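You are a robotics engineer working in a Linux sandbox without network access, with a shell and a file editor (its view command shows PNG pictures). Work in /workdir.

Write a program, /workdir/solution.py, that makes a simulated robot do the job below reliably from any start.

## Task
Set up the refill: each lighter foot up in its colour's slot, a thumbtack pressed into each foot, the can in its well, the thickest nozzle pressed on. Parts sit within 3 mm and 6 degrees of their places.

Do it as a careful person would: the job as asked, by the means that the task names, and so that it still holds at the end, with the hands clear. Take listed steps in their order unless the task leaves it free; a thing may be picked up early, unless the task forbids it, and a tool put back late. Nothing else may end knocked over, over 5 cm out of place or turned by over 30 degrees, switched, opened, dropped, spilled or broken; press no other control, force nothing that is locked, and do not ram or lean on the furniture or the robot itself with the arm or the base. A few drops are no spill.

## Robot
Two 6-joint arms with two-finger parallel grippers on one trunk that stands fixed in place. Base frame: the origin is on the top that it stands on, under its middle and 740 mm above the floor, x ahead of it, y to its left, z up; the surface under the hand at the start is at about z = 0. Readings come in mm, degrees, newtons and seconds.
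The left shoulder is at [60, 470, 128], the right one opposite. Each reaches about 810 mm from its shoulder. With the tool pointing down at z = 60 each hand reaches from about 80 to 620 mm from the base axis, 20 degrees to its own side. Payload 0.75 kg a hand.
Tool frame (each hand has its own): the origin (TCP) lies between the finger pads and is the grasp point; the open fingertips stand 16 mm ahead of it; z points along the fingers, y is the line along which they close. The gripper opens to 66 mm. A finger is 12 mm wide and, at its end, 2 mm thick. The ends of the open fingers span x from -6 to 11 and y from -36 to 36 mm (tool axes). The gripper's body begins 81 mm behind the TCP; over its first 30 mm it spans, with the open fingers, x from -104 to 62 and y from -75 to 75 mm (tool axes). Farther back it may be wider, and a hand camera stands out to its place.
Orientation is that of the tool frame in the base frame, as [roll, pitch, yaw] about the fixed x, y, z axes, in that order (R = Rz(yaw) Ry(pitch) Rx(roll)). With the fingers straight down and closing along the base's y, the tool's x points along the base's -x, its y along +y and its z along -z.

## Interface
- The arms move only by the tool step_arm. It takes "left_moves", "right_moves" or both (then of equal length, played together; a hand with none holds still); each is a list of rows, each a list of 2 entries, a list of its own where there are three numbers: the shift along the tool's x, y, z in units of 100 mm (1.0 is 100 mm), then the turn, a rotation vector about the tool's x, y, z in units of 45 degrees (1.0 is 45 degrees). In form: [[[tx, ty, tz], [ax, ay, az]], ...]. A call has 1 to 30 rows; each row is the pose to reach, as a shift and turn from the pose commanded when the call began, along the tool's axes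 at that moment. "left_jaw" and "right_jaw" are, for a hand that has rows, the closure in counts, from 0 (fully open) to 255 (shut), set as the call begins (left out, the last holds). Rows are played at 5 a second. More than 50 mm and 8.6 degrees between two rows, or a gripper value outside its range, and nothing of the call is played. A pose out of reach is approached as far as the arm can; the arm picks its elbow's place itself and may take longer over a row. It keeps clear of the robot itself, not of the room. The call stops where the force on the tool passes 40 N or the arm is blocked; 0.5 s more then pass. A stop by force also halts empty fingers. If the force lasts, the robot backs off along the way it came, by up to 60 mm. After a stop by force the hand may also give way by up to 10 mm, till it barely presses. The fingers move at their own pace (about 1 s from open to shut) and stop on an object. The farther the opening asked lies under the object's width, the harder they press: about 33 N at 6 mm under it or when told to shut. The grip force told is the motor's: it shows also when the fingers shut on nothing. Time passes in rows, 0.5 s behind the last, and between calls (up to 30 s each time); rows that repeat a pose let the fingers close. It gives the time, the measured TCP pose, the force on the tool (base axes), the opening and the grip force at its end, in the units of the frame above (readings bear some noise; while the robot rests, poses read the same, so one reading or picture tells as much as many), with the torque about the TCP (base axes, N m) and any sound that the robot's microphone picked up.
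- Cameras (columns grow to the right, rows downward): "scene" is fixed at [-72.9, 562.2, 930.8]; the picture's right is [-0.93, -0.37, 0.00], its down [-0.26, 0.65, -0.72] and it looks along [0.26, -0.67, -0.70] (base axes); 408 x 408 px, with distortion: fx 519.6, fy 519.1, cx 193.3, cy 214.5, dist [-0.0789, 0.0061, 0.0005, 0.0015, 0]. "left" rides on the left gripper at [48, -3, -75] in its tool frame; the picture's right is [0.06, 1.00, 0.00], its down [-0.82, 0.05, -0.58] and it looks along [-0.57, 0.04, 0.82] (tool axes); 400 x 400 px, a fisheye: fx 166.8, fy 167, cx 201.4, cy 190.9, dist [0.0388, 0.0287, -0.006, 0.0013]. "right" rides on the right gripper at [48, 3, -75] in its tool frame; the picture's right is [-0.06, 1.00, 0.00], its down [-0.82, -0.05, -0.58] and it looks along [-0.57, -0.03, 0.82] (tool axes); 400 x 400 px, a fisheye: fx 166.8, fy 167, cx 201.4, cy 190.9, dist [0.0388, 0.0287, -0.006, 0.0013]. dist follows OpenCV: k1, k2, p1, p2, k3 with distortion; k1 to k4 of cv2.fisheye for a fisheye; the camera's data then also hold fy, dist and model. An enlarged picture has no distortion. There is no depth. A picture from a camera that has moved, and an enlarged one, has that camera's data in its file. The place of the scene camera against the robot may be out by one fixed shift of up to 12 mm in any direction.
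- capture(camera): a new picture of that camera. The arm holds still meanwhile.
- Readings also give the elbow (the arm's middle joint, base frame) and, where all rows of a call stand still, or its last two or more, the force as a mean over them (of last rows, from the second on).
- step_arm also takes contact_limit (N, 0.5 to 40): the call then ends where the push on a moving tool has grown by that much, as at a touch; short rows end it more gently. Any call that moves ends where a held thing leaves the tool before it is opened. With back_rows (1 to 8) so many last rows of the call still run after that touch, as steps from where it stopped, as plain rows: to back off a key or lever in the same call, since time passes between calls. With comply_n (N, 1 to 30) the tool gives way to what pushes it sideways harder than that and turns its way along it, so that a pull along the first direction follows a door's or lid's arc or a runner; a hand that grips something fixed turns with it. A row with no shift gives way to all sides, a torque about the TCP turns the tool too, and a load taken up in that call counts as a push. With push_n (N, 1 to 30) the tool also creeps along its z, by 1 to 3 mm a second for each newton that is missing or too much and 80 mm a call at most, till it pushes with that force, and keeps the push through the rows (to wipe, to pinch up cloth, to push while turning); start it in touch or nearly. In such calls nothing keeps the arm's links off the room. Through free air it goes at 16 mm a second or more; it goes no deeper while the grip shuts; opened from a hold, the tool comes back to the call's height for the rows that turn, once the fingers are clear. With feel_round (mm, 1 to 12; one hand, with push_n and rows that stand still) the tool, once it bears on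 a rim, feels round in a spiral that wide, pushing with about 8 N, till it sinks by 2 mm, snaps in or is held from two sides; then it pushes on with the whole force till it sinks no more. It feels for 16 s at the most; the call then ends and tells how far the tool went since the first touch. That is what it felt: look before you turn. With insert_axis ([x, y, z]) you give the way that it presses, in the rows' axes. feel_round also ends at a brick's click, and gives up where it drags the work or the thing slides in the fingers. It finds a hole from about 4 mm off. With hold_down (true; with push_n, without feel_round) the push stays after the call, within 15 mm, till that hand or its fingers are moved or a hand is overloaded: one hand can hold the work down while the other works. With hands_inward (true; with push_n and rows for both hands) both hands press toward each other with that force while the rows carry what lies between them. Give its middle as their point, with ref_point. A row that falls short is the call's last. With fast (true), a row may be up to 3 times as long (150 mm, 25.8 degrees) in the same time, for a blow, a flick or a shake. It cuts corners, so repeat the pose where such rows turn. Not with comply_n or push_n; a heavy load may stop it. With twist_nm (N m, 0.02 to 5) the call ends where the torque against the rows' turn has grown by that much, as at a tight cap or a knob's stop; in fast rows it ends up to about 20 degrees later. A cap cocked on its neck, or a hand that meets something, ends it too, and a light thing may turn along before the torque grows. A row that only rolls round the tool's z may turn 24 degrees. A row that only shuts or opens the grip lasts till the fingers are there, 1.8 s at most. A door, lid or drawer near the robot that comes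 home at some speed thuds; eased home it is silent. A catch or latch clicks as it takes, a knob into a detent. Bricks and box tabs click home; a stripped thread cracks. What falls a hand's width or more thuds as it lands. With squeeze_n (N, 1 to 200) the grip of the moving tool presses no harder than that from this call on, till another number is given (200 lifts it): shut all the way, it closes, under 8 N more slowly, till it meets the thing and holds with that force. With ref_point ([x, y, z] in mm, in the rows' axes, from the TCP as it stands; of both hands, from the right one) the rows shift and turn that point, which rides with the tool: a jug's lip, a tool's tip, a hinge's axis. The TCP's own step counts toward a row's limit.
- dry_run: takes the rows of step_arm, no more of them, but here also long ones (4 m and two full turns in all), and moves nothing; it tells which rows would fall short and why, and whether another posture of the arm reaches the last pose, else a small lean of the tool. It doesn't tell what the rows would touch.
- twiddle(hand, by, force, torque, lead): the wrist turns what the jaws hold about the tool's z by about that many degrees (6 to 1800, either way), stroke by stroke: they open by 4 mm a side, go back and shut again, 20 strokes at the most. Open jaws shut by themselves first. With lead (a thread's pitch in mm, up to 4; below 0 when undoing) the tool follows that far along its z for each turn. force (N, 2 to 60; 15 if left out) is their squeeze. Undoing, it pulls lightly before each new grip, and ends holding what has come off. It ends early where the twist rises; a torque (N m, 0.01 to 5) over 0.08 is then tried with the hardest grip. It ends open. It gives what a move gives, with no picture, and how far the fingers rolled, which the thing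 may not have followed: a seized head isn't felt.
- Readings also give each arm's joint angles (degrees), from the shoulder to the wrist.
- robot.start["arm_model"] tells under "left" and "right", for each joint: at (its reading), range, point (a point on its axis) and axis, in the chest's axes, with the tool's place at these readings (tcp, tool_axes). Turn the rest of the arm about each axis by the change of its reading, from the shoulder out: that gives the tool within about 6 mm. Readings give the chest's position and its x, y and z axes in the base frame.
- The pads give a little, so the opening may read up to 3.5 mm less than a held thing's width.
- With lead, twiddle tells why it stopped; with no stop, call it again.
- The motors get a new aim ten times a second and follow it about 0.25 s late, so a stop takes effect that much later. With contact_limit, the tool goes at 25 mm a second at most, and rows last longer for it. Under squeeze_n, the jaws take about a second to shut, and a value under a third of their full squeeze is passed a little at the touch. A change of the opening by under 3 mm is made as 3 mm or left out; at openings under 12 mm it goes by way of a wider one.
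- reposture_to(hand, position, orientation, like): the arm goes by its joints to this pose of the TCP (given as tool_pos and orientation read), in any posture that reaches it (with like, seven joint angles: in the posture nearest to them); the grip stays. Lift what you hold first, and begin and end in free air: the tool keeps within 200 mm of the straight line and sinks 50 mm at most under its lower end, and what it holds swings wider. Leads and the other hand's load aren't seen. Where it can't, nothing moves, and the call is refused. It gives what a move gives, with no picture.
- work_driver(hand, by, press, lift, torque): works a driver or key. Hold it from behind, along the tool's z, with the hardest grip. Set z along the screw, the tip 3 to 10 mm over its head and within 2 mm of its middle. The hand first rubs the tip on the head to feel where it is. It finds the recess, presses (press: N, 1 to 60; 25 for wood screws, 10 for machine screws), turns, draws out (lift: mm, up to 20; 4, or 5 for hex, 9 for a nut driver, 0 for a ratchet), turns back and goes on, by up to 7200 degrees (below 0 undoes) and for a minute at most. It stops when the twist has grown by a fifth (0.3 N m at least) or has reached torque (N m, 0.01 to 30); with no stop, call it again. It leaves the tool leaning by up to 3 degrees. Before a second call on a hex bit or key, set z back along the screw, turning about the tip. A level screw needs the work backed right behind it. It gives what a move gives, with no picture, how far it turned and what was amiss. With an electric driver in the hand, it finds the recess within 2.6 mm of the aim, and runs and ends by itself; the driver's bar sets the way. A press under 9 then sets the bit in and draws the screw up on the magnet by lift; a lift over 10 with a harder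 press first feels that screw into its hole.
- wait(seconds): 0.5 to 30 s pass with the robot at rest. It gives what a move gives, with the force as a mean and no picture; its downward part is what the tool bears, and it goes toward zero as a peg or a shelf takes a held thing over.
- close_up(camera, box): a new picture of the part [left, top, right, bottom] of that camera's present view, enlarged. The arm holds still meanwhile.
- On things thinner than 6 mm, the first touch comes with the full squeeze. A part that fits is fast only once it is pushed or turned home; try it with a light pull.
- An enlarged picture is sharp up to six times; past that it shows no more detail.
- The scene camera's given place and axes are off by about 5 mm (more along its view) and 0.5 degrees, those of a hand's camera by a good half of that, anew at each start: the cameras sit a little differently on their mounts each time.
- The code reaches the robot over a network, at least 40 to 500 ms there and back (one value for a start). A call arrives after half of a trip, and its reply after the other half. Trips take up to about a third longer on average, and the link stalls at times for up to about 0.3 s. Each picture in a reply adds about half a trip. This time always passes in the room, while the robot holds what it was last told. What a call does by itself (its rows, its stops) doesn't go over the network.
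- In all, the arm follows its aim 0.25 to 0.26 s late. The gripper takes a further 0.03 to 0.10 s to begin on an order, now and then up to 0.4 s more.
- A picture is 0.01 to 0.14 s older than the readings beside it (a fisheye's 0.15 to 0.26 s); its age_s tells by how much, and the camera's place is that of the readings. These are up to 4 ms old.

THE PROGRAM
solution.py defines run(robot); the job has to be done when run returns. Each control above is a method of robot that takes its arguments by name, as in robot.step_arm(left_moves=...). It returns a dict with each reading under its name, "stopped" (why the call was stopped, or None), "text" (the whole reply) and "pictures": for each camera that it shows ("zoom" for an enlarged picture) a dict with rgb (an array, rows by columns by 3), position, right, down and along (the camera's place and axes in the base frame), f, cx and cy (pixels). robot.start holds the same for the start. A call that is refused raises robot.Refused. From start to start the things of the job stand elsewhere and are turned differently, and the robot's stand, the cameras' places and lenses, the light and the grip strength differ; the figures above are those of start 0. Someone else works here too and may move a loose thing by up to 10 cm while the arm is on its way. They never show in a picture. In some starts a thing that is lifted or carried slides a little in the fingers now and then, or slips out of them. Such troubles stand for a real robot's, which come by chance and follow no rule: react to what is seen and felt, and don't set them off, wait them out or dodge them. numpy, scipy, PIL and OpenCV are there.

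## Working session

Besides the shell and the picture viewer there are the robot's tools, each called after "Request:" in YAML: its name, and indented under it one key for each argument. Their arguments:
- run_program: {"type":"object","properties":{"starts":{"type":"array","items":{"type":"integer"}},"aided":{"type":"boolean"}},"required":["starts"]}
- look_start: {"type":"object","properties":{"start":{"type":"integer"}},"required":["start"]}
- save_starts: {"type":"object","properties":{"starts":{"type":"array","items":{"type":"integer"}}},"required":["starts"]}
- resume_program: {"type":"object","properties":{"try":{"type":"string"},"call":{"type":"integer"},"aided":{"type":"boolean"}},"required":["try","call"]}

Start 0 reads:
time_s: 0.0
left_tool_pos: [395.9, 471.0, 243.0]
left_orientation: [-180.0, -0.8, -180.0]
left_contact_force: [0.2, 0.1, 1.4]
left_torque: [0.01, 0.01, -0.02]
left_width: 66.0
left_gripper_force: 0.1
left_joint angles: [-0.1, -3.9, 0.0, 91.7, 0.0, 93.0, -0.2]
left_elbow: [99.2, 470.2, 431.0]
right_tool_pos: [257.7, -363.5, 249.3]
right_orientation: [-179.7, -0.6, 180.0]
right_contact_force: [-0.2, -0.1, 0.4]
right_torque: [0.01, -0.03, 0.0]
right_width: 66.0
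right_gripper_force: 0.1
right_joint angles: [28.3, -24.9, 0.0, 110.3, 0.0, 95.3, 28.3]
right_elbow: [-3.0, -504.0, 425.2]
chest position: [-0.2, 0.1, 128.1]
chest axes: [[1.0, 0.0004, 0.0], [-0.0004, 1.0, 0.0], [0.0, 0.0, 1.0]]
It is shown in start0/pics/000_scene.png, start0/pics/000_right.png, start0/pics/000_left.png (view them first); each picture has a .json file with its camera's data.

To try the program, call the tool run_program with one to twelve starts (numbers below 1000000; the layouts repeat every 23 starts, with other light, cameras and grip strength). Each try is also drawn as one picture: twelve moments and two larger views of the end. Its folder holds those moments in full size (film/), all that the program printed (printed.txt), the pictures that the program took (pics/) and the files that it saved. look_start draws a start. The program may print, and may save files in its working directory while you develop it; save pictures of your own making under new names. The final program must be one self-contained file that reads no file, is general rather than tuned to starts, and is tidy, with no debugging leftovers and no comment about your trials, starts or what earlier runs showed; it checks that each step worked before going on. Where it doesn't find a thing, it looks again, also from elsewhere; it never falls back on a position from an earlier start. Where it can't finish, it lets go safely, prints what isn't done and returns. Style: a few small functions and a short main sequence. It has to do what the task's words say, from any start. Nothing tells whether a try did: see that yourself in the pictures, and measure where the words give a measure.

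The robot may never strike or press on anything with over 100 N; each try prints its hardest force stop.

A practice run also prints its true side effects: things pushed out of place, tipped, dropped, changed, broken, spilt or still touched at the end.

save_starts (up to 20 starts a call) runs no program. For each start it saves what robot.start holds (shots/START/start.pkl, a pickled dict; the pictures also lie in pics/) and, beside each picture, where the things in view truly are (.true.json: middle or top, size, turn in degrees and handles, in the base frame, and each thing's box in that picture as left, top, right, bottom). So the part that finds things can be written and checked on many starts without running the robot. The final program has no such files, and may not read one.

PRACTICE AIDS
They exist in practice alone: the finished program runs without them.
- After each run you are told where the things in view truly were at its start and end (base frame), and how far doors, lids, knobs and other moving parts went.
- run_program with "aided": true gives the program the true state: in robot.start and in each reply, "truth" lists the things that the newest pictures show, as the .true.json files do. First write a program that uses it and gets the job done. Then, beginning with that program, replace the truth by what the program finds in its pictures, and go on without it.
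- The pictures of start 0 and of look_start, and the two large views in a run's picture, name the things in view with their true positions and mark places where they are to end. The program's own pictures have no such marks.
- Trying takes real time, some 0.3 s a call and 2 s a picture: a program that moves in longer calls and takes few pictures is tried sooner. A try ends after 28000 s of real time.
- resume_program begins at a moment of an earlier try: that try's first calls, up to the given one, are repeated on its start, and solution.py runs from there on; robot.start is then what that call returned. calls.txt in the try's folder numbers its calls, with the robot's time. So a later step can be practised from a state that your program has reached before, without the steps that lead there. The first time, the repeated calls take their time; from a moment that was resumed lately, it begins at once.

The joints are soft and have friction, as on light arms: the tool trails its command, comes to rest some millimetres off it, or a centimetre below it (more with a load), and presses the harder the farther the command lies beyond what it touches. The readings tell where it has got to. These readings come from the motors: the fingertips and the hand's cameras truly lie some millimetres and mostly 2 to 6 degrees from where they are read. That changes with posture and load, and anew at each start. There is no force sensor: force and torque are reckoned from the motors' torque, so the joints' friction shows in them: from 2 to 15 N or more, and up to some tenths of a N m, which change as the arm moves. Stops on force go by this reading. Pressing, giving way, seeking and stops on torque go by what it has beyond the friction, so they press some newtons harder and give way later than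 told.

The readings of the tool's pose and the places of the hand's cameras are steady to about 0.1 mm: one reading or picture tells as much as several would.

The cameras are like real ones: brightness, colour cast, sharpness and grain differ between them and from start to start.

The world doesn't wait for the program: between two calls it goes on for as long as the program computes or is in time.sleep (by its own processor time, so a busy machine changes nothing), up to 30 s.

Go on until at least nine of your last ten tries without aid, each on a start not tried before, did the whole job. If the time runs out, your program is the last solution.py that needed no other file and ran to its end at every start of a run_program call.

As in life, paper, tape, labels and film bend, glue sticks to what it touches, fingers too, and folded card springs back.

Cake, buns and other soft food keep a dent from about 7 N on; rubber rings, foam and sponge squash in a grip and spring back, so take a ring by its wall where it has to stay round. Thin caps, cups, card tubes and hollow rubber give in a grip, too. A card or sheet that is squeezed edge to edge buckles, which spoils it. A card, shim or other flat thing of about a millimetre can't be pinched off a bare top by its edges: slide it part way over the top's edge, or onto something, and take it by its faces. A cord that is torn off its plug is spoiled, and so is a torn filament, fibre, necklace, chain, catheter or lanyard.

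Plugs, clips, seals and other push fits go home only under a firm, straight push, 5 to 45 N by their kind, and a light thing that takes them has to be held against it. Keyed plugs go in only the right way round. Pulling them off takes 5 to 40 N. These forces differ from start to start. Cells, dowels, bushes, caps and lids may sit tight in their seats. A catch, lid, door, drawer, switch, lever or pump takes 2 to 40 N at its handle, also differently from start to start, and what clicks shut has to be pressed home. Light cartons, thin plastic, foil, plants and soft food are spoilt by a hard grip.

```bash
cd /workdir; ls -laR . | head -50; cat start0/pics/*.json; nproc; python3 -c "import cv2, scipy, numpy; print(cv2.__version__, scipy.__version__, numpy.__version__)"; pip list 2>/dev/null
```

```text
.:
total 16
drwxr-xr-x  4 agent agent 4096 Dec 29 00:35 .
drwxr-xr-x 22 root  root  4096 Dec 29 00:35 ..
drwxr-xr-x  2 agent agent 4096 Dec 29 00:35 pics
drwxr-xr-x  3 agent agent 4096 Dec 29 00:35 start0

./pics:
total 8
drwxr-xr-x 2 agent agent 4096 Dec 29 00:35 .
drwxr-xr-x 4 agent agent 4096 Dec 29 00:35 ..

./start0:
total 12
drwxr-xr-x 3 agent agent 4096 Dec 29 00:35 .
drwxr-xr-x 4 agent agent 4096 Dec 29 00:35 ..
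drwxr-xr-x 2 agent agent 4096 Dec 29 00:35 pics

./start0/pics:
total 680
drwxr-xr-x 2 agent agent   4096 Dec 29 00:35 .
drwxr-xr-x 3 agent agent   4096 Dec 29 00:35 ..
-rw-r--r-- 1 agent agent    269 Jan  1  1970 000_left.json
-rw-r--r-- 1 agent agent 218214 Jan  1  1970 000_left.png
-rw-r--r-- 1 agent agent    272 Jan  1  1970 000_right.json
-rw-r--r-- 1 agent agent 203059 Jan  1  1970 000_right.png
-rw-r--r-- 1 agent agent    273 Jan  1  1970 000_scene.json
-rw-r--r-- 1 agent agent 246596 Jan  1  1970 000_scene.png
{"position": [348.5, 468.4, 318.8], "right": [-0.0598, 0.9982, 0.0015], "down": [0.8251, 0.0486, 0.563], "along": [0.5619, 0.0349, -0.8265], "f": 166.8, "cx": 201.4, "cy": 190.9, "fy": 167.0, "dist": [0.0388, 0.0287, -0.006, 0.0013], "model": "fisheye", "age_s": 0.229}{"position": [211.9, -359.5, 324.9], "right": [0.0594, 0.9982, -0.0067], "down": [0.8231, -0.0451, 0.566], "along": [0.5647, -0.0391, -0.8244], "f": 166.8, "cx": 201.4, "cy": 190.9, "fy": 167.0, "dist": [0.0388, 0.0287, -0.006, 0.0013], "model": "fisheye", "age_s": 0.213}{"position": [-72.9, 562.2, 930.8], "right": [-0.9306, -0.366, 0.0], "down": [-0.2554, 0.6494, -0.7163], "along": [0.2622, -0.6666, -0.6978], "f": 519.6, "cx": 193.3, "cy": 214.5, "fy": 519.1, "dist": [-0.0789, 0.0061, 0.0005, 0.0015, 0], "model": "radial", "age_s": 0.078}2
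4.12.0 1.16.1 2.3.5
```

View /workdir/start0/pics/000_scene.png

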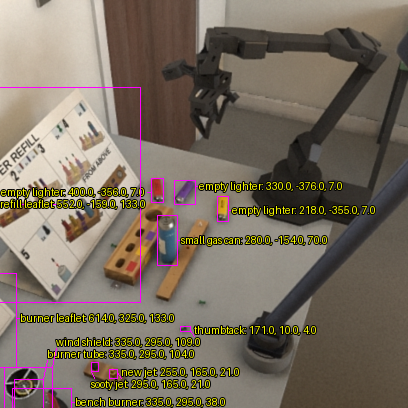

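View /workdir/start0/pics/000_right.png

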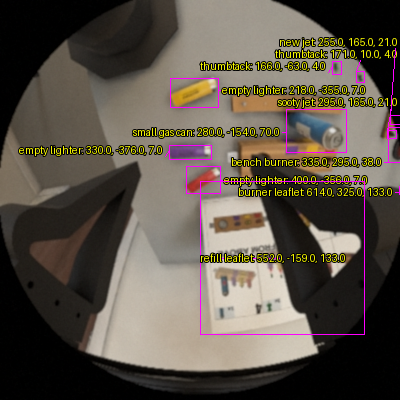

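View /workdir/start0/pics/000_left.png

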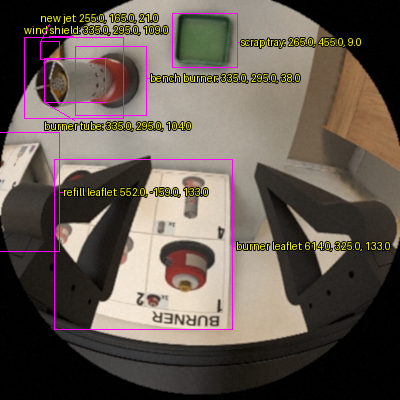

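Request:
save_starts:
  starts: [0,1,2,3,4,5,6,7,8,9,10,11,12,13,14,15,16,17,18,19]

```text
shots/0: start.pkl, pics/000_scene.true.json, pics/000_right.true.json, pics/000_left.true.json
shots/1: start.pkl, pics/000_scene.true.json, pics/000_right.true.json, pics/000_left.true.json
shots/2: start.pkl, pics/000_scene.true.json, pics/000_right.true.json, pics/000_left.true.json
shots/3: start.pkl, pics/000_scene.true.json, pics/000_right.true.json, pics/000_left.true.json
shots/4: start.pkl, pics/000_scene.true.json, pics/000_right.true.json, pics/000_left.true.json
shots/5: start.pkl, pics/000_scene.true.json, pics/000_right.true.json, pics/000_left.true.json
shots/6: start.pkl, pics/000_scene.true.json, pics/000_right.true.json, pics/000_left.true.json
shots/7: start.pkl, pics/000_scene.true.json, pics/000_right.true.json, pics/000_left.true.json
shots/8: start.pkl, pics/000_scene.true.json, pics/000_right.true.json, pics/000_left.true.json
shots/9: start.pkl, pics/000_scene.true.json, pics/000_right.true.json, pics/000_left.true.json
shots/10: start.pkl, pics/000_scene.true.json, pics/000_right.true.json, pics/000_left.true.json
shots/11: start.pkl, pics/000_scene.true.json, pics/000_right.true.json, pics/000_left.true.json
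shots/12: start.pkl, pics/000_scene.true.json, pics/000_right.true.json, pics/000_left.true.json
shots/13: start.pkl, pics/000_scene.true.json, pics/000_right.true.json, pics/000_left.true.json
shots/14: start.pkl, pics/000_scene.true.json, pics/000_right.true.json, pics/000_left.true.json
shots/15: start.pkl, pics/000_scene.true.json, pics/000_right.true.json, pics/000_left.true.json
shots/16: start.pkl, pics/000_scene.true.json, pics/000_right.true.json, pics/000_left.true.json
shots/17: start.pkl, pics/000_scene.true.json, pics/000_right.true.json, pics/000_left.true.json
shots/18: start.pkl, pics/000_scene.true.json, pics/000_right.true.json, pics/000_left.true.json
shots/19: start.pkl, pics/000_scene.true.json, pics/000_right.true.json, pics/000_left.true.json
```

Request:
look_start:
  start: 1

```text
time_s: 0.0
left_tool_pos: [396.2, 470.7, 264.9]
left_orientation: [179.9, -0.9, 179.9]
left_contact_force: [-0.5, 0.1, 0.6]
left_torque: [0.01, -0.01, 0.04]
left_width: 66.0
left_gripper_force: 0.1
left_joint angles: [0.0, -3.5, 0.0, 87.1, -0.1, 97.3, -0.2]
left_elbow: [101.1, 470.2, 430.9]
right_tool_pos: [361.2, -436.8, 271.0]
right_orientation: [179.9, -0.7, -179.9]
right_contact_force: [-0.6, 0.5, 0.5]
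right_torque: [-0.01, -0.02, 0.0]
right_width: 66.0
right_gripper_force: 0.1
right_joint angles: [6.2, -9.8, 0.0, 92.7, 0.1, 97.8, 6.1]
right_elbow: [68.0, -469.1, 433.9]
chest position: [-0.2, -0.0, 128.0]
chest axes: [[1.0, 0.0, 0.0], [0.0, 1.0, 0.0], [0.0, 0.0, 1.0]]
pictures: runs/002_start1/pics/000_scene.png, runs/002_start1/pics/000_right.png, runs/002_start1/pics/000_left.png
```

```bash
cd /workdir; ls shots/0 shots/0/pics; cat shots/0/pics/000_scene.true.json; echo; cat shots/0/pics/000_right.true.json; python3 -c "
import pickle
d=pickle.load(open('shots/0/start.pkl','rb'))
for k,v in d.items():
    if k=='pictures':
        for c,p in v.items(): print(c,{a:(b if a!='rgb' else b.shape) for a,b in p.items()})
    else: print(k,v)
"
```

```text
shots/0:
pics
start.pkl

shots/0/pics:
000_left.json
000_left.png
000_left.true.json
000_right.json
000_right.png
000_right.true.json
000_scene.json
000_scene.png
000_scene.true.json
{"time_s": 0.0, "things": [{"name": "empty lighter", "centre": [218.0, -355.0, 7.0], "size": [25.0, 14.0, 81.0], "yaw": 16.0, "tilt": 90, "foot_top_z": [-1.0, 15.0], "box": [217, 196, 228, 221]}, {"name": "empty lighter", "centre": [330.0, -376.0, 7.0], "size": [25.0, 14.0, 81.0], "yaw": -4.0, "tilt": 90, "foot_top_z": [-1.0, 15.0], "box": [174, 180, 195, 204]}, {"name": "empty lighter", "centre": [400.0, -356.0, 7.0], "size": [25.0, 14.0, 81.0], "yaw": 30.0, "tilt": 90, "foot_top_z": [-1.0, 15.0], "box": [151, 178, 163, 202]}, {"name": "small gas can", "centre": [280.0, -154.0, 70.0], "size": [39.0, 39.0, 140.0], "yaw": 87.0, "tilt": 0, "foot_top_z": [0.0, 140.0], "box": [157, 215, 177, 265]}, {"name": "thumbtack", "centre": [166.0, -63.0, 4.0], "size": [9.0, 9.0, 22.0], "yaw": -92.0, "tilt": 94, "foot_top_z": [-2.0, 11.0]}, {"name": "thumbtack",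 "centre": [171.0, 10.0, 4.0], "size": [9.0, 9.0, 22.0], "yaw": -29.0, "tilt": 94, "foot_top_z": [-2.0, 11.0], "box": [180, 326, 190, 331]}, {"name": "burner tube", "centre": [335.0, 295.0, 104.0], "size": [32.0, 32.0, 80.0], "yaw": -90.0, "tilt": 0, "foot_top_z": [64.0, 144.0], "box": [14, 379, 43, 414]}, {"name": "wind shield", "centre": [335.0, 295.0, 109.0], "size": [55.0, 55.0, 102.0], "yaw": -90.0, "tilt": 0, "foot_top_z": [58.0, 160.0], "box": [4, 367, 52, 425]}, {"name": "scrap tray", "centre": [265.0, 455.0, 9.0], "size": [85.0, 85.0, 18.0], "yaw": -90.0, "tilt": 0, "foot_top_z": [0.0, 18.0]}, {"name": "bench burner", "centre": [335.0, 295.0, 38.0], "size": [104.0, 104.0, 76.0], "yaw": -90.0, "tilt": 0, "foot_top_z": [0.0, 76.0], "box": [12, 388, 71, 431]}, {"name": "burner leaflet", "centre": [614.0, 325.0, 133.0], "size": [420.0, 193.0, 265.0], "yaw": -90.0, "tilt": 0, "foot_top_z": [0.0, 265.0], "box": [-24, 273, 16, 367]}, {"name": "refill leaflet", "centre": [552.0, -159.0, 133.0], "size": [420.0, 193.0, 265.0], "yaw": -90.0, "tilt": 0, "foot_top_z": [0.0, 265.0], "box": [-24, 87, 140, 302]}, {"name": "sooty jet", "centre": [295.0, 165.0, 21.0], "size": [12.0, 14.0, 30.0], "yaw": -90.0, "tilt": 0, "foot_top_z": [6.0, 36.0], "box": [91, 362, 98, 371]}, {"name": "new jet", "centre": [255.0, 165.0, 21.0], "size": [12.0, 14.0, 30.0], "yaw": -90.0, "tilt": 0, "foot_top_z": [6.0, 36.0], "box": [109, 369, 117, 378]}]}
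{"time_s": 0.0, "things": [{"name": "empty lighter", "centre": [218.0, -355.0, 7.0], "size": [25.0, 14.0, 81.0], "yaw": 16.0, "tilt": 90, "foot_top_z": [-1.0, 15.0], "box": [170, 78, 218, 107]}, {"name": "empty lighter", "centre": [330.0, -376.0, 7.0], "size": [25.0, 14.0, 81.0], "yaw": -4.0, "tilt": 90, "foot_top_z": [-1.0, 15.0], "box": [169, 145, 211, 159]}, {"name": "empty lighter", "centre": [400.0, -356.0, 7.0], "size": [25.0, 14.0, 81.0], "yaw": 30.0, "tilt": 90, "foot_top_z": [-1.0, 15.0], "box": [186, 166, 220, 193]}, {"name": "small gas can", "centre": [280.0, -154.0, 70.0], "size": [39.0, 39.0, 140.0], "yaw": 87.0, "tilt": 0, "foot_top_z": [0.0, 140.0], "box": [286, 109, 346, 152]}, {"name": "thumbtack", "centre": [166.0, -63.0, 4.0], "size": [9.0, 9.0, 22.0], "yaw": -92.0, "tilt": 94, "foot_top_z": [-2.0, 11.0], "box": [332, 61, 341, 74]}, {"name": "thumbtack", "centre": [171.0, 10.0, 4.0], "size": [9.0, 9.0, 22.0], "yaw": -29.0, "tilt": 94, "foot_top_z": [-2.0, 11.0], "box": [356, 71, 364, 82]}, {"name": "burner tube", "centre": [335.0, 295.0, 104.0], "size": [32.0, 32.0, 80.0], "yaw": -90.0, "tilt": 0, "foot_top_z": [64.0, 144.0]}, {"name": "wind shield", "centre": [335.0, 295.0, 109.0], "size": [55.0, 55.0, 102.0], "yaw": -90.0, "tilt": 0, "foot_top_z": [58.0, 160.0]}, {"name": "scrap tray", "centre": [265.0, 455.0, 9.0], "size": [85.0, 85.0, 18.0], "yaw": -90.0, "tilt": 0, "foot_top_z": [0.0, 18.0]}, {"name": "bench burner", "centre": [335.0, 295.0, 38.0], "size": [104.0, 104.0, 76.0], "yaw": -90.0, "tilt": 0, "foot_top_z": [0.0, 76.0], "box": [388, 127, 406, 162]}, {"name": "burner leaflet", "centre": [614.0, 325.0, 133.0], "size": [420.0, 193.0, 265.0], "yaw": -90.0, "tilt": 0, "foot_top_z": [0.0, 265.0], "box": [399, 186, 407, 194]}, {"name": "refill leaflet",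 "centre": [552.0, -159.0, 133.0], "size": [420.0, 193.0, 265.0], "yaw": -90.0, "tilt": 0, "foot_top_z": [0.0, 265.0], "box": [200, 181, 364, 334]}, {"name": "sooty jet", "centre": [295.0, 165.0, 21.0], "size": [12.0, 14.0, 30.0], "yaw": -90.0, "tilt": 0, "foot_top_z": [6.0, 36.0], "box": [387, 130, 396, 138]}, {"name": "new jet", "centre": [255.0, 165.0, 21.0], "size": [12.0, 14.0, 30.0], "yaw": -90.0, "tilt": 0, "foot_top_z": [6.0, 36.0], "box": [390, 115, 400, 124]}]}stopped None
text time_s: 0.0
left_tool_pos: [395.9, 471.0, 243.0]
left_orientation: [-180.0, -0.8, -180.0]
left_contact_force: [0.2, 0.1, 1.4]
left_torque: [0.01, 0.01, -0.02]
left_width: 66.0
left_gripper_force: 0.1
left_joint angles: [-0.1, -3.9, 0.0, 91.7, 0.0, 93.0, -0.2]
left_elbow: [99.2, 470.2, 431.0]
right_tool_pos: [257.7, -363.5, 249.3]
right_orientation: [-179.7, -0.6, 180.0]
right_contact_force: [-0.2, -0.1, 0.4]
right_torque: [0.01, -0.03, 0.0]
right_width: 66.0
right_gripper_force: 0.1
right_joint angles: [28.3, -24.9, 0.0, 110.3, 0.0, 95.3, 28.3]
right_elbow: [-3.0, -504.0, 425.2]
chest position: [-0.2, 0.1, 128.1]
chest axes: [[1.0, 0.0004, 0.0], [-0.0004, 1.0, 0.0], [0.0, 0.0, 1.0]]
time_s 0.0
left_tool_pos [395.9, 471.0, 243.0]
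left_orientation [-180.0, -0.8, -180.0]
left_contact_force [0.2, 0.1, 1.4]
left_torque [0.01, 0.01, -0.02]
left_width 66.0
left_gripper_force 0.1
left_joint angles [-0.1, -3.9, 0.0, 91.7, 0.0, 93.0, -0.2]
left_elbow [99.2, 470.2, 431.0]
right_tool_pos [257.7, -363.5, 249.3]
right_orientation [-179.7, -0.6, 180.0]
right_contact_force [-0.2, -0.1, 0.4]
right_torque [0.01, -0.03, 0.0]
right_width 66.0
right_gripper_force 0.1
right_joint angles [28.3, -24.9, 0.0, 110.3, 0.0, 95.3, 28.3]
right_elbow [-3.0, -504.0, 425.2]
chest position [-0.2, 0.1, 128.1]
chest axes [[1.0, 0.0004, 0.0], [-0.0004, 1.0, 0.0], [0.0, 0.0, 1.0]]
scene {'position': array([-72.9, 562.2, 930.8]), 'right': array([-0.9306, -0.366 ,  0.    ]), 'down': array([-0.2554,  0.6494, -0.7163]), 'along': array([ 0.2622, -0.6666, -0.6978]), 'f': 519.6, 'cx': 193.3, 'cy': 214.5, 'fy': 519.1, 'dist': array([-0.0789,  0.0061,  0.0005,  0.0015,  0.    ]), 'model': 'radial', 'age_s': 0.078, 'rgb': (408, 408, 3)}
right {'position': array([ 211.9, -359.5,  324.9]), 'right': array([ 0.0594,  0.9982, -0.0067]), 'down': array([ 0.8231, -0.0451,  0.566 ]), 'along': array([ 0.5647, -0.0391, -0.8244]), 'f': 166.8, 'cx': 201.4, 'cy': 190.9, 'fy': 167.0, 'dist': array([ 0.0388,  0.0287, -0.006 ,  0.0013]), 'model': 'fisheye', 'age_s': 0.213, 'rgb': (400, 400, 3)}
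left {'position': array([348.5, 468.4, 318.8]), 'right': array([-0.0598,  0.9982,  0.0015]), 'down': array([0.8251, 0.0486, 0.563 ]), 'along': array([ 0.5619,  0.0349, -0.8265]), 'f': 166.8, 'cx': 201.4, 'cy': 190.9, 'fy': 167.0, 'dist': array([ 0.0388,  0.0287, -0.006 ,  0.0013]), 'model': 'fisheye', 'age_s': 0.229, 'rgb': (400, 400, 3)}
arm_model {'left': {'at': [-0.13, -3.9, 0.0, 91.72, -0.04, 93.02, -0.18], 'range': [[-175.0, 175.0], [-104.0, 70.0], [0.0, 0.0], [2.0, 178.0], [-175.0, 175.0], [-105.0, 126.0], [-175.0, 175.0]], 'point': [[60.0, 470.0, -48.0], [60.0, 470.0, 0.0], [60.0, 470.0, 0.0], [99.0, 470.1, 303.4], [298.9, 470.5, 311.0], [398.8, 470.7, 314.8], [397.3, 470.8, 210.1]], 'axis': [[0.0, 0.0, -1.0], [-0.0022, 1.0, 0.0], [0.0, 0.0, 0.0], [-0.0022, 1.0, 0.0], [-0.9993, -0.0022, -0.0381], [-0.0022, 1.0, 0.0007], [0.0147, -0.0006, 0.9999]], 'slides': [False, False, False, False, False, False, False], 'tcp': [395.9, 470.9, 115.1], 'tool_axes': [[-0.9999, 0.0001, 0.0139], [0.0001, 1.0, 0.0006], [-0.0139, 0.0006, -0.9999]]}, 'right': {'at': [28.34, -24.87, 0.0, 110.31, 0.0, 95.28, 28.28], 'range': [[-175.0, 175.0], [-104.0, 70.0], [0.0, 0.0], [2.0, 178.0], [-175.0, 175.0], [-105.0, 126.0], [-175.0, 175.0]], 'point': [[60.0, -470.0, -48.0], [60.0, -470.0, 0.0], [60.0, -470.0, 0.0], [-3.5, -504.2, 297.3], [172.0, -409.6, 313.2], [259.7, -362.3, 321.1], [258.5, -362.9, 216.4]], 'axis': [[0.0, 0.0, 1.0], [-0.4748, 0.8801, 0.0], [0.0, 0.0, 0.0], [-0.4748, 0.8801, 0.0], [0.8773, 0.4733, 0.0795], [-0.4748, 0.8801, 0.0001], [-0.0112, -0.006, -0.9999]], 'slides': [False, False, False, False, False, False, False], 'tcp': [257.6, -363.5, 121.4], 'tool_axes': [[-0.9999, -0.0003, 0.0104], [-0.0004, 1.0, -0.006], [-0.0104, -0.006, -0.9999]]}}
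```

View /workdir/runs/002_start1/pics/000_scene.png

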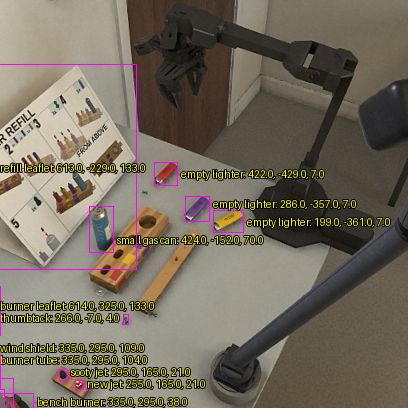

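```bash
cd /workdir; mkdir -p tmp; python3 -c "
import pickle, numpy as np, cv2, json
for cam in ['scene','right']:
  ims=[]
  for i in range(20):
    d=pickle.load(open(f'shots/{i}/start.pkl','rb'))
    im=cv2.resize(d['pictures'][cam]['rgb'][:,:,::-1],(400,400)).copy()
    cv2.putText(im,str(i),(5,20),0,0.7,(0,255,255),2)
    ims.append(im)
  cv2.imwrite(f'tmp/m_{cam}.png',np.vstack([np.hstack(ims[r*5:r*5+5]) for r in range(4)]))
for i in range(20):
    d=pickle.load(open(f'shots/{i}/start.pkl','rb'))
    print(i,d['right_tool_pos'],d['left_tool_pos'],d['pictures']['scene']['position'])
    seen={}
    for cam in ['scene','right','left']:
        for t in json.load(open(f'shots/{i}/pics/000_{cam}.true.json'))['things']:
            seen[(t['name'],tuple(t['centre']))]=t
    for k,t in sorted(seen.items()):
        if any(s in k[0] for s in ['burner','jet','wind','scrap']): continue
        print('   ',t['name'],t['centre'],t['size'],t['yaw'],t['tilt'])
"
```

```text
0 [257.7, -363.5, 249.3] [395.9, 471.0, 243.0] [-72.9 562.2 930.8]
    empty lighter [218.0, -355.0, 7.0] [25.0, 14.0, 81.0] 16.0 90
    empty lighter [330.0, -376.0, 7.0] [25.0, 14.0, 81.0] -4.0 90
    empty lighter [400.0, -356.0, 7.0] [25.0, 14.0, 81.0] 30.0 90
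    refill leaflet [552.0, -159.0, 133.0] [420.0, 193.0, 265.0] -90.0 0
    small gas can [280.0, -154.0, 70.0] [39.0, 39.0, 140.0] 87.0 0
    thumbtack [166.0, -63.0, 4.0] [9.0, 9.0, 22.0] -92.0 94
    thumbtack [171.0, 10.0, 4.0] [9.0, 9.0, 22.0] -29.0 94
1 [361.2, -436.8, 271.0] [396.2, 470.7, 264.9] [-125.3  396.2  971.2]
    empty lighter [199.0, -361.0, 7.0] [25.0, 14.0, 81.0] -25.0 90
    empty lighter [286.0, -357.0, 7.0] [25.0, 14.0, 81.0] -6.0 90
    empty lighter [422.0, -429.0, 7.0] [25.0, 14.0, 81.0] -3.0 90
    middling adapter nozzle [245.0, -190.0, 20.0] [8.0, 8.0, 13.0] -90.0 0
    refill leaflet [613.0, -229.0, 133.0] [420.0, 193.0, 265.0] -87.0 0
    small gas can [424.0, -152.0, 70.0] [39.0, 39.0, 140.0] -13.0 0
    thin adapter nozzle [245.0, -270.0, 20.0] [8.0, 8.0, 13.0] -90.0 0
    thumbtack [213.0, -46.0, 4.0] [9.0, 9.0, 22.0] -86.0 94
    thumbtack [266.0, -7.0, 4.0] [9.0, 9.0, 22.0] -141.0 94
2 [324.2, -452.5, 275.7] [396.6, 469.7, 270.5] [-94.4 501.9 932.5]
    empty lighter [216.0, -395.0, 7.0] [25.0, 14.0, 81.0] 11.0 90
    empty lighter [305.0, -427.0, 7.0] [25.0, 14.0, 81.0] 20.0 90
    empty lighter [419.0, -375.0, 7.0] [25.0, 14.0, 81.0] -32.0 90
    middling adapter nozzle [245.0, -190.0, 20.0] [8.0, 8.0, 13.0] -90.0 0
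    small gas can [435.0, -221.0, 70.0] [39.0, 39.0, 140.0] 153.0 0
    thick adapter nozzle [202.0, -160.0, 6.0] [8.0, 8.0, 13.0] 63.0 0
    thin adapter nozzle [245.0, -270.0, 20.0] [8.0, 8.0, 13.0] -90.0 0
    thumbtack [154.0, -120.0, 4.0] [9.0, 9.0, 22.0] -23.0 94
    thumbtack [170.0, -65.0, 4.0] [9.0, 9.0, 22.0] -38.0 94
3 [305.6, -323.9, 323.0] [395.1, 471.4, 203.4] [-83.7 538.5 892.7]
    empty lighter [183.0, -277.0, 7.0] [25.0, 14.0, 81.0] 42.0 90
    empty lighter [314.0, -400.0, 7.0] [25.0, 14.0, 81.0] -10.0 90
    empty lighter [389.0, -363.0, 7.0] [25.0, 14.0, 81.0] -26.0 90
    refill leaflet [601.0, -163.0, 133.0] [420.0, 193.0, 265.0] -96.0 0
    small gas can [230.0, 38.0, 70.0] [39.0, 39.0, 140.0] 99.0 0
    thumbtack [222.0, 138.0, 4.0] [9.0, 9.0, 22.0] 35.0 94
    thumbtack [300.0, -29.0, 4.0] [9.0, 9.0, 22.0] 163.0 94
    thumbtack [442.0, -55.0, 4.0] [9.0, 9.0, 22.0] -22.0 94
4 [324.3, -405.0, 312.5] [395.1, 470.9, 203.4] [-158.5  527.8  878.4]
    empty lighter [193.0, -343.0, 7.0] [25.0, 14.0, 81.0] -25.0 90
    empty lighter [269.0, -424.0, 7.0] [25.0, 14.0, 81.0] -1.0 90
    empty lighter [357.0, -397.0, 7.0] [25.0, 14.0, 81.0] -2.0 90Traceback (most recent call last):
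  File "<string>", line 20, in <module>
    print('   ',t['name'],t['centre'],t['size'],t['yaw'],t['tilt'])
                                      ~^^^^^^^^
KeyError: 'size'
```

View /workdir/tmp/m_scene.png

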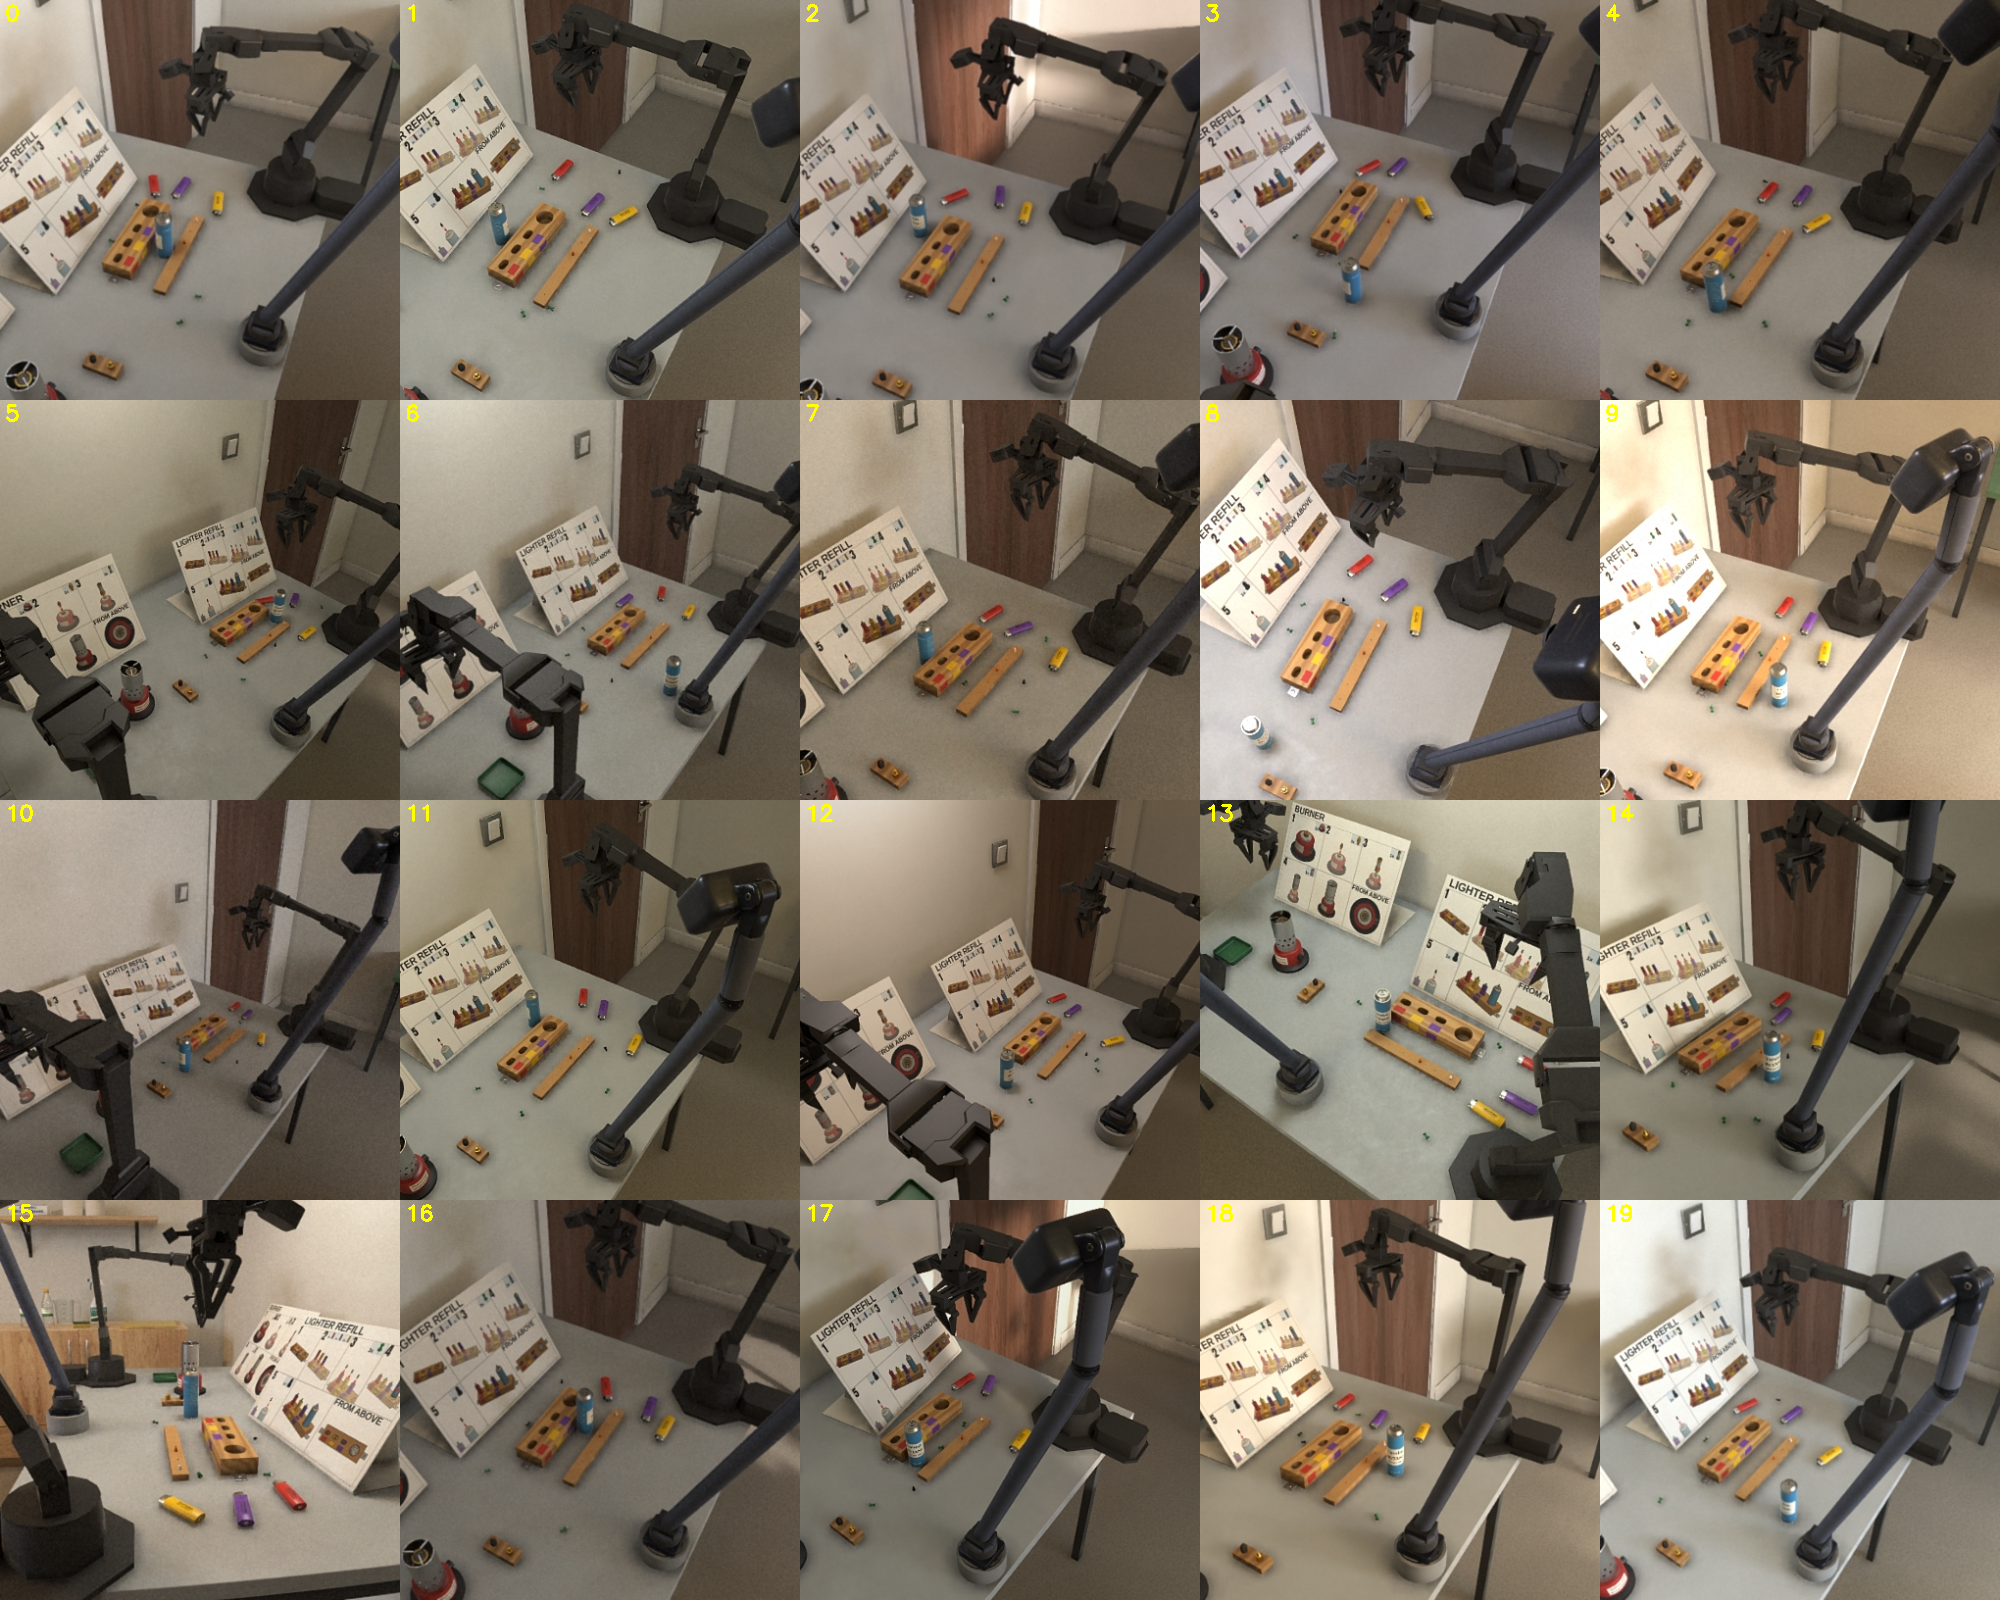

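```bash
cd /workdir; python3 -c "
import pickle, numpy as np, cv2, json
for i in range(20):
    d=pickle.load(open(f'shots/{i}/start.pkl','rb'))
    print(i,d['right_tool_pos'],d['left_tool_pos'],d['pictures']['scene']['position'], d['chest position'])
    seen={}
    for cam in ['scene','right','left']:
        for t in json.load(open(f'shots/{i}/pics/000_{cam}.true.json'))['things']:
            seen[(t['name'],str(t.get('centre')))]=t
    for k,t in sorted(seen.items()):
        if any(s in k[0] for s in ['burner','jet','wind','scrap']): continue
        if 'size' not in t: print('   ',t); continue
        print('   ',t['name'],t['centre'],t['yaw'],t['tilt'])
"
cat > solution.py <<'E'
import numpy as np
def run(robot):
    r=robot.close_up(camera='scene',box=[0,87,200,302])
    print(r['text'])
    print({k:(v if k!='rgb' else v.shape) for k,v in r['pictures']['zoom'].items()})
    r=robot.close_up(camera='scene',box=[100,190,220,310])
    r=robot.close_up(camera='right',box=[190,170,370,350])
    print({k:(v if k!='rgb' else v.shape) for k,v in r['pictures']['zoom'].items()})
    r=robot.close_up(camera='right',box=[160,60,240,140])
    print({k:(v if k!='rgb' else v.shape) for k,v in r['pictures']['zoom'].items()})
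    r=robot.close_up(camera='right',box=[220,60,380,200])
    print({k:(v if k!='rgb' else v.shape) for k,v in r['pictures']['zoom'].items()})
    r=robot.capture(camera='right')
    print(r['text']); print(r.keys())
    print(r.get('truth'))
    print([m for m in dir(robot) if not m.startswith('_')])
E
```

```text
0 [257.7, -363.5, 249.3] [395.9, 471.0, 243.0] [-72.9 562.2 930.8] [-0.2, 0.1, 128.1]
    empty lighter [218.0, -355.0, 7.0] 16.0 90
    empty lighter [330.0, -376.0, 7.0] -4.0 90
    empty lighter [400.0, -356.0, 7.0] 30.0 90
    refill leaflet [552.0, -159.0, 133.0] -90.0 0
    small gas can [280.0, -154.0, 70.0] 87.0 0
    thumbtack [166.0, -63.0, 4.0] -92.0 94
    thumbtack [171.0, 10.0, 4.0] -29.0 94
1 [361.2, -436.8, 271.0] [396.2, 470.7, 264.9] [-125.3  396.2  971.2] [-0.2, -0.0, 128.0]
    empty lighter [199.0, -361.0, 7.0] -25.0 90
    empty lighter [286.0, -357.0, 7.0] -6.0 90
    empty lighter [422.0, -429.0, 7.0] -3.0 90
    middling adapter nozzle [245.0, -190.0, 20.0] -90.0 0
    refill leaflet [613.0, -229.0, 133.0] -87.0 0
    small gas can [424.0, -152.0, 70.0] -13.0 0
    thin adapter nozzle [245.0, -270.0, 20.0] -90.0 0
    thumbtack [213.0, -46.0, 4.0] -86.0 94
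    thumbtack [266.0, -7.0, 4.0] -141.0 94
2 [324.2, -452.5, 275.7] [396.6, 469.7, 270.5] [-94.4 501.9 932.5] [0.1, 0.3, 127.8]
    empty lighter [216.0, -395.0, 7.0] 11.0 90
    empty lighter [305.0, -427.0, 7.0] 20.0 90
    empty lighter [419.0, -375.0, 7.0] -32.0 90
    middling adapter nozzle [245.0, -190.0, 20.0] -90.0 0
    small gas can [435.0, -221.0, 70.0] 153.0 0
    thick adapter nozzle [202.0, -160.0, 6.0] 63.0 0
    thin adapter nozzle [245.0, -270.0, 20.0] -90.0 0
    thumbtack [154.0, -120.0, 4.0] -23.0 94
    thumbtack [170.0, -65.0, 4.0] -38.0 94
3 [305.6, -323.9, 323.0] [395.1, 471.4, 203.4] [-83.7 538.5 892.7] [-0.1, 0.1, 128.0]
    empty lighter [183.0, -277.0, 7.0] 42.0 90
    empty lighter [314.0, -400.0, 7.0] -10.0 90
    empty lighter [389.0, -363.0, 7.0] -26.0 90
    refill leaflet [601.0, -163.0, 133.0] -96.0 0
    small gas can [230.0, 38.0, 70.0] 99.0 0
    thumbtack [222.0, 138.0, 4.0] 35.0 94
    thumbtack [300.0, -29.0, 4.0] 163.0 94
    thumbtack [442.0, -55.0, 4.0] -22.0 94
4 [324.3, -405.0, 312.5] [395.1, 470.9, 203.4] [-158.5  527.8  878.4] [0.1, -0.1, 127.9]
    empty lighter [193.0, -343.0, 7.0] -25.0 90
    empty lighter [269.0, -424.0, 7.0] -1.0 90
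    empty lighter [357.0, -397.0, 7.0] -2.0 90
    {'name': 'light switch rocker', 'centre': [736.0, -500.0, 453.0], 'handles': [[737.0, -500.0, 433.0]], 'moves': 'turns', 'axis': [0.0, -1.0, 0.0], 'pivot': [737.0, -500.0, 453.0], 'now': 7.0, 'shut_open': [-7.0, 7.0]}
    refill leaflet [587.0, -188.0, 133.0] -81.0 0
    small gas can [279.0, -23.0, 70.0] -4.0 0
    thumbtack [169.0, -27.0, 4.0] -147.0 94
    thumbtack [291.0, -106.0, 4.0] -103.0 94
    thumbtack [312.0, 39.0, 4.0] 29.0 94
5 [289.9, -335.4, 313.6] [395.1, 470.6, 202.8] [-205.1  564.7  861.9] [0.1, 0.2, 128.1]
    empty lighter [171.0, -347.0, 7.0] -2.0 90
    empty lighter [305.0, -470.0, 7.0] 23.0 90
    empty lighter [381.0, -383.0, 7.0] -25.0 90
    refill leaflet [536.0, -328.0, 133.0] -91.0 0
    small gas can [290.0, -332.0, 70.0] -120.0 0
    thumbtack [194.0, -38.0, 4.0] -58.0 94
6 [296.3, -428.1, 276.6] [396.4, 469.4, 270.3] [-299.4  869.9 1007.5] [0.1, -0.0, 128.0]
    empty lighter [215.0, -393.0, 7.0] 9.0 90
    empty lighter [346.0, -437.0, 7.0] 24.0 90
    empty lighter [431.0, -322.0, 7.0] -2.0 90
    middling adapter nozzle [245.0, -190.0, 20.0] -90.0 0
    refill leaflet [594.0, -241.0, 133.0] -90.0 0
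    small gas can [89.0, -34.0, 70.0] -150.0 0
    thick adapter nozzle [243.0, 29.0, 6.0] -12.0 0
    thumbtack [413.0, 14.0, 4.0] -20.0 94
    thumbtack [456.0, -115.0, 4.0] 86.0 94
7 [292.6, -413.6, 335.1] [395.3, 470.4, 203.3] [-200.4  508.9  889.9] [0.1, 0.2, 128.0]
    empty lighter [144.0, -311.0, 7.0] 7.0 90
    empty lighter [284.0, -353.0, 7.0] -28.0 90
    empty lighter [380.0, -365.0, 7.0] -11.0 90
    small gas can [411.0, -127.0, 70.0] 45.0 0
    thick adapter nozzle [177.0, -200.0, 6.0] 50.0 0
    thumbtack [151.0, -111.0, 4.0] -80.0 94
    thumbtack [205.0, -366.0, 4.0] 37.0 94
8 [279.0, -353.8, 277.9] [396.2, 471.0, 272.1] [ -28.9  252.7 1113.6] [-0.1, 0.0, 128.0]
    empty lighter [168.0, -326.0, 7.0] 16.0 90
    empty lighter [256.0, -386.0, 7.0] -24.0 90
    empty lighter [370.0, -418.0, 7.0] -21.0 90
    refill leaflet [581.0, -310.0, 133.0] -92.0 0
    small gas can [357.0, 91.0, 70.0] -80.0 0
    thumbtack [282.0, 1.0, 4.0] 52.0 94
    thumbtack [439.0, -174.0, 4.0] -84.0 94
9 [299.6, -331.3, 306.6] [395.6, 469.4, 203.2] [-178.9  511.1  940.9] [0.1, -0.1, 128.0]
    empty lighter [161.0, -356.0, 7.0] 2.0 90
    empty lighter [249.0, -388.0, 7.0] -1.0 90
    empty lighter [81.0, -272.0, 7.0] 13.0 90
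    {'name': 'light switch rocker', 'centre': [686.0, -500.0, 453.0], 'handles': [[687.0, -500.0, 433.0]], 'moves': 'turns', 'axis': [0.0, -1.0, 0.0], 'pivot': [687.0, -500.0, 453.0], 'now': 7.0, 'shut_open': [-7.0, 7.0]}
    refill leaflet [539.0, -194.0, 133.0] -89.0 0
    small gas can [125.0, -93.0, 70.0] -105.0 0
    thumbtack [235.0, -210.0, 4.0] 63.0 94
    thumbtack [259.0, -9.0, 4.0] -161.0 94
    thumbtack [263.0, -92.0, 4.0] 166.0 94
10 [295.7, -391.3, 325.5] [395.4, 470.9, 203.1] [-253.5  667.9  715.2] [-0.1, 0.0, 128.0]
    empty lighter [158.0, -277.0, 7.0] 24.0 90
    empty lighter [297.0, -405.0, 7.0] 7.0 90
    empty lighter [375.0, -430.0, 7.0] 2.0 90
    small gas can [279.0, 35.0, 70.0] 125.0 0
11 [321.7, -457.0, 338.9] [395.5, 470.0, 203.6] [-236.6  438.3  934.1] [0.1, -0.0, 127.9]
    empty lighter [125.0, -335.0, 7.0] 9.0 90
    empty lighter [280.0, -411.0, 7.0] 25.0 90
    empty lighter [364.0, -424.0, 7.0] 30.0 90
    {'name': 'light switch rocker', 'centre': [736.0, -500.0, 453.0], 'handles': [[737.0, -500.0, 433.0]], 'moves': 'turns', 'axis': [0.0, -1.0, 0.0], 'pivot': [737.0, -500.0, 453.0], 'now': 7.0, 'shut_open': [-7.0, 7.0]}
    small gas can [422.0, -250.0, 70.0] 87.0 0
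    thick adapter nozzle [187.0, -280.0, 3.0] 56.0 101
    thumbtack [106.0, -161.0, 4.0] 167.0 94
    thumbtack [243.0, 23.0, 4.0] -107.0 94
    thumbtack [397.0, 30.0, 4.0] 157.0 94
12 [341.6, -431.3, 295.0] [396.6, 471.0, 289.2] [-128.4  672.3  848. ] [-0.0, 0.0, 127.8]
    empty lighter [148.0, -308.0, 7.0] -32.0 90
    empty lighter [328.0, -376.0, 7.0] -8.0 90
    empty lighter [412.0, -407.0, 7.0] -21.0 90
    middling adapter nozzle [245.0, -190.0, 20.0] -90.0 0
    refill leaflet [567.0, -207.0, 133.0] -88.0 0
    small gas can [310.0, 42.0, 70.0] -66.0 0
    thick adapter nozzle [186.0, -208.0, 6.0] 15.0 0
    thumbtack [127.0, -165.0, 4.0] -104.0 94
    thumbtack [149.0, -209.0, 4.0] 153.0 94
    thumbtack [224.0, 49.0, 4.0] 73.0 94
13 [266.0, -323.4, 333.2] [395.1, 469.3, 203.1] [-298.7 -460.8  890.5] [0.2, -0.0, 128.0]
    empty lighter [170.0, -374.0, 7.0] -5.0 90
    empty lighter [231.0, -419.0, 7.0] 0.0 90
    empty lighter [337.0, -413.0, 7.0] -1.0 90
    refill leaflet [478.0, -247.0, 133.0] -92.0 0
    small gas can [238.0, -58.0, 70.0] -72.0 0
    thumbtack [52.0, -298.0, 4.0] -5.0 94
14 [290.1, -411.6, 354.2] [395.3, 470.8, 203.5] [-385.6  562.4  781.1] [0.2, 0.1, 127.9]
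    empty lighter [169.0, -321.0, 7.0] 27.0 90
    empty lighter [311.0, -354.0, 7.0] 5.0 90
    empty lighter [363.0, -421.0, 7.0] 4.0 90
    refill leaflet [531.0, -179.0, 133.0] -87.0 0
    small gas can [177.0, -142.0, 70.0] -122.0 0
    thumbtack [123.0, -15.0, 4.0] -94.0 94
    thumbtack [177.0, 24.0, 4.0] -151.0 94
15 [269.9, -398.9, 318.8] [395.3, 469.9, 203.3] [ 178.6 -922.3  361.4] [-0.1, 0.0, 128.1]
    empty lighter [235.0, -390.0, 7.0] 40.0 90
    empty lighter [331.0, -402.0, 7.0] -7.0 90
    empty lighter [419.0, -368.0, 7.0] 6.0 90
    small gas can [307.0, 53.0, 70.0] 158.0 0
    thumbtack [209.0, 15.0, 4.0] -129.0 94
    thumbtack [281.0, -282.0, 4.0] 167.0 94
    thumbtack [410.0, -290.0, 4.0] -124.0 94
16 [319.2, -366.6, 326.8] [395.3, 470.0, 203.2] [-114.8  506.4  943.6] [-0.0, 0.0, 128.1]
    empty lighter [124.0, -293.0, 7.0] 2.0 90
    empty lighter [184.0, -333.0, 7.0] 10.0 90
    empty lighter [311.0, -345.0, 7.0] 33.0 90
    refill leaflet [588.0, -192.0, 133.0] -92.0 0
    small gas can [295.0, -203.0, 70.0] -35.0 0
    thumbtack [193.0, 59.0, 4.0] 154.0 94
    thumbtack [428.0, 22.0, 4.0] 152.0 94
17 [284.4, -306.8, 307.9] [395.4, 469.2, 203.2] [-344.8  426.1  928.4] [0.0, -0.2, 127.9]
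    empty lighter [129.0, -325.0, 7.0] 6.0 90
    empty lighter [324.0, -453.0, 7.0] 22.0 90
    empty lighter [392.0, -423.0, 7.0] -5.0 90
    refill leaflet [556.0, -320.0, 133.0] -81.0 0
    small gas can [292.0, -125.0, 70.0] -140.0 0
18 [375.1, -471.2, 307.9] [395.4, 470.3, 203.6] [-285.6  591.2  778. ] [-0.2, -0.1, 128.0]
    empty lighter [194.0, -371.0, 7.0] 13.0 90
    empty lighter [324.0, -368.0, 7.0] 10.0 90
    empty lighter [456.0, -391.0, 7.0] 0.0 90
    {'name': 'light switch rocker', 'centre': [736.0, -500.0, 453.0], 'handles': [[737.0, -500.0, 433.0]], 'moves': 'turns', 'axis': [0.0, -1.0, 0.0], 'pivot': [737.0, -500.0, 453.0], 'now': 7.0, 'shut_open': [-7.0, 7.0]}
    middling adapter nozzle [245.0, -190.0, 20.0] -90.0 0
    refill leaflet [612.0, -224.0, 133.0] -87.0 0
    small gas can [177.0, -208.0, 70.0] -145.0 0
    thin adapter nozzle [245.0, -270.0, 20.0] -90.0 0
    thumbtack [136.0, -61.0, 4.0] -156.0 94
19 [381.3, -415.2, 261.1] [396.1, 470.5, 255.2] [-251.2  487.7  949. ] [0.0, -0.1, 128.2]
    empty lighter [132.0, -287.0, 7.0] -15.0 90
    empty lighter [308.0, -367.0, 7.0] -8.0 90
    empty lighter [444.0, -322.0, 7.0] -17.0 90
    middling adapter nozzle [245.0, -190.0, 20.0] -90.0 0
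    refill leaflet [601.0, -275.0, 133.0] -86.0 0
    small gas can [116.0, -66.0, 70.0] 162.0 0
    thin adapter nozzle [245.0, -270.0, 20.0] -90.0 0
    thumbtack [358.0, -296.0, 9.0] -68.0 88
    thumbtack [407.0, 70.0, 4.0] 36.0 94
    thumbtack [452.0, -153.0, 4.0] 22.0 94
```

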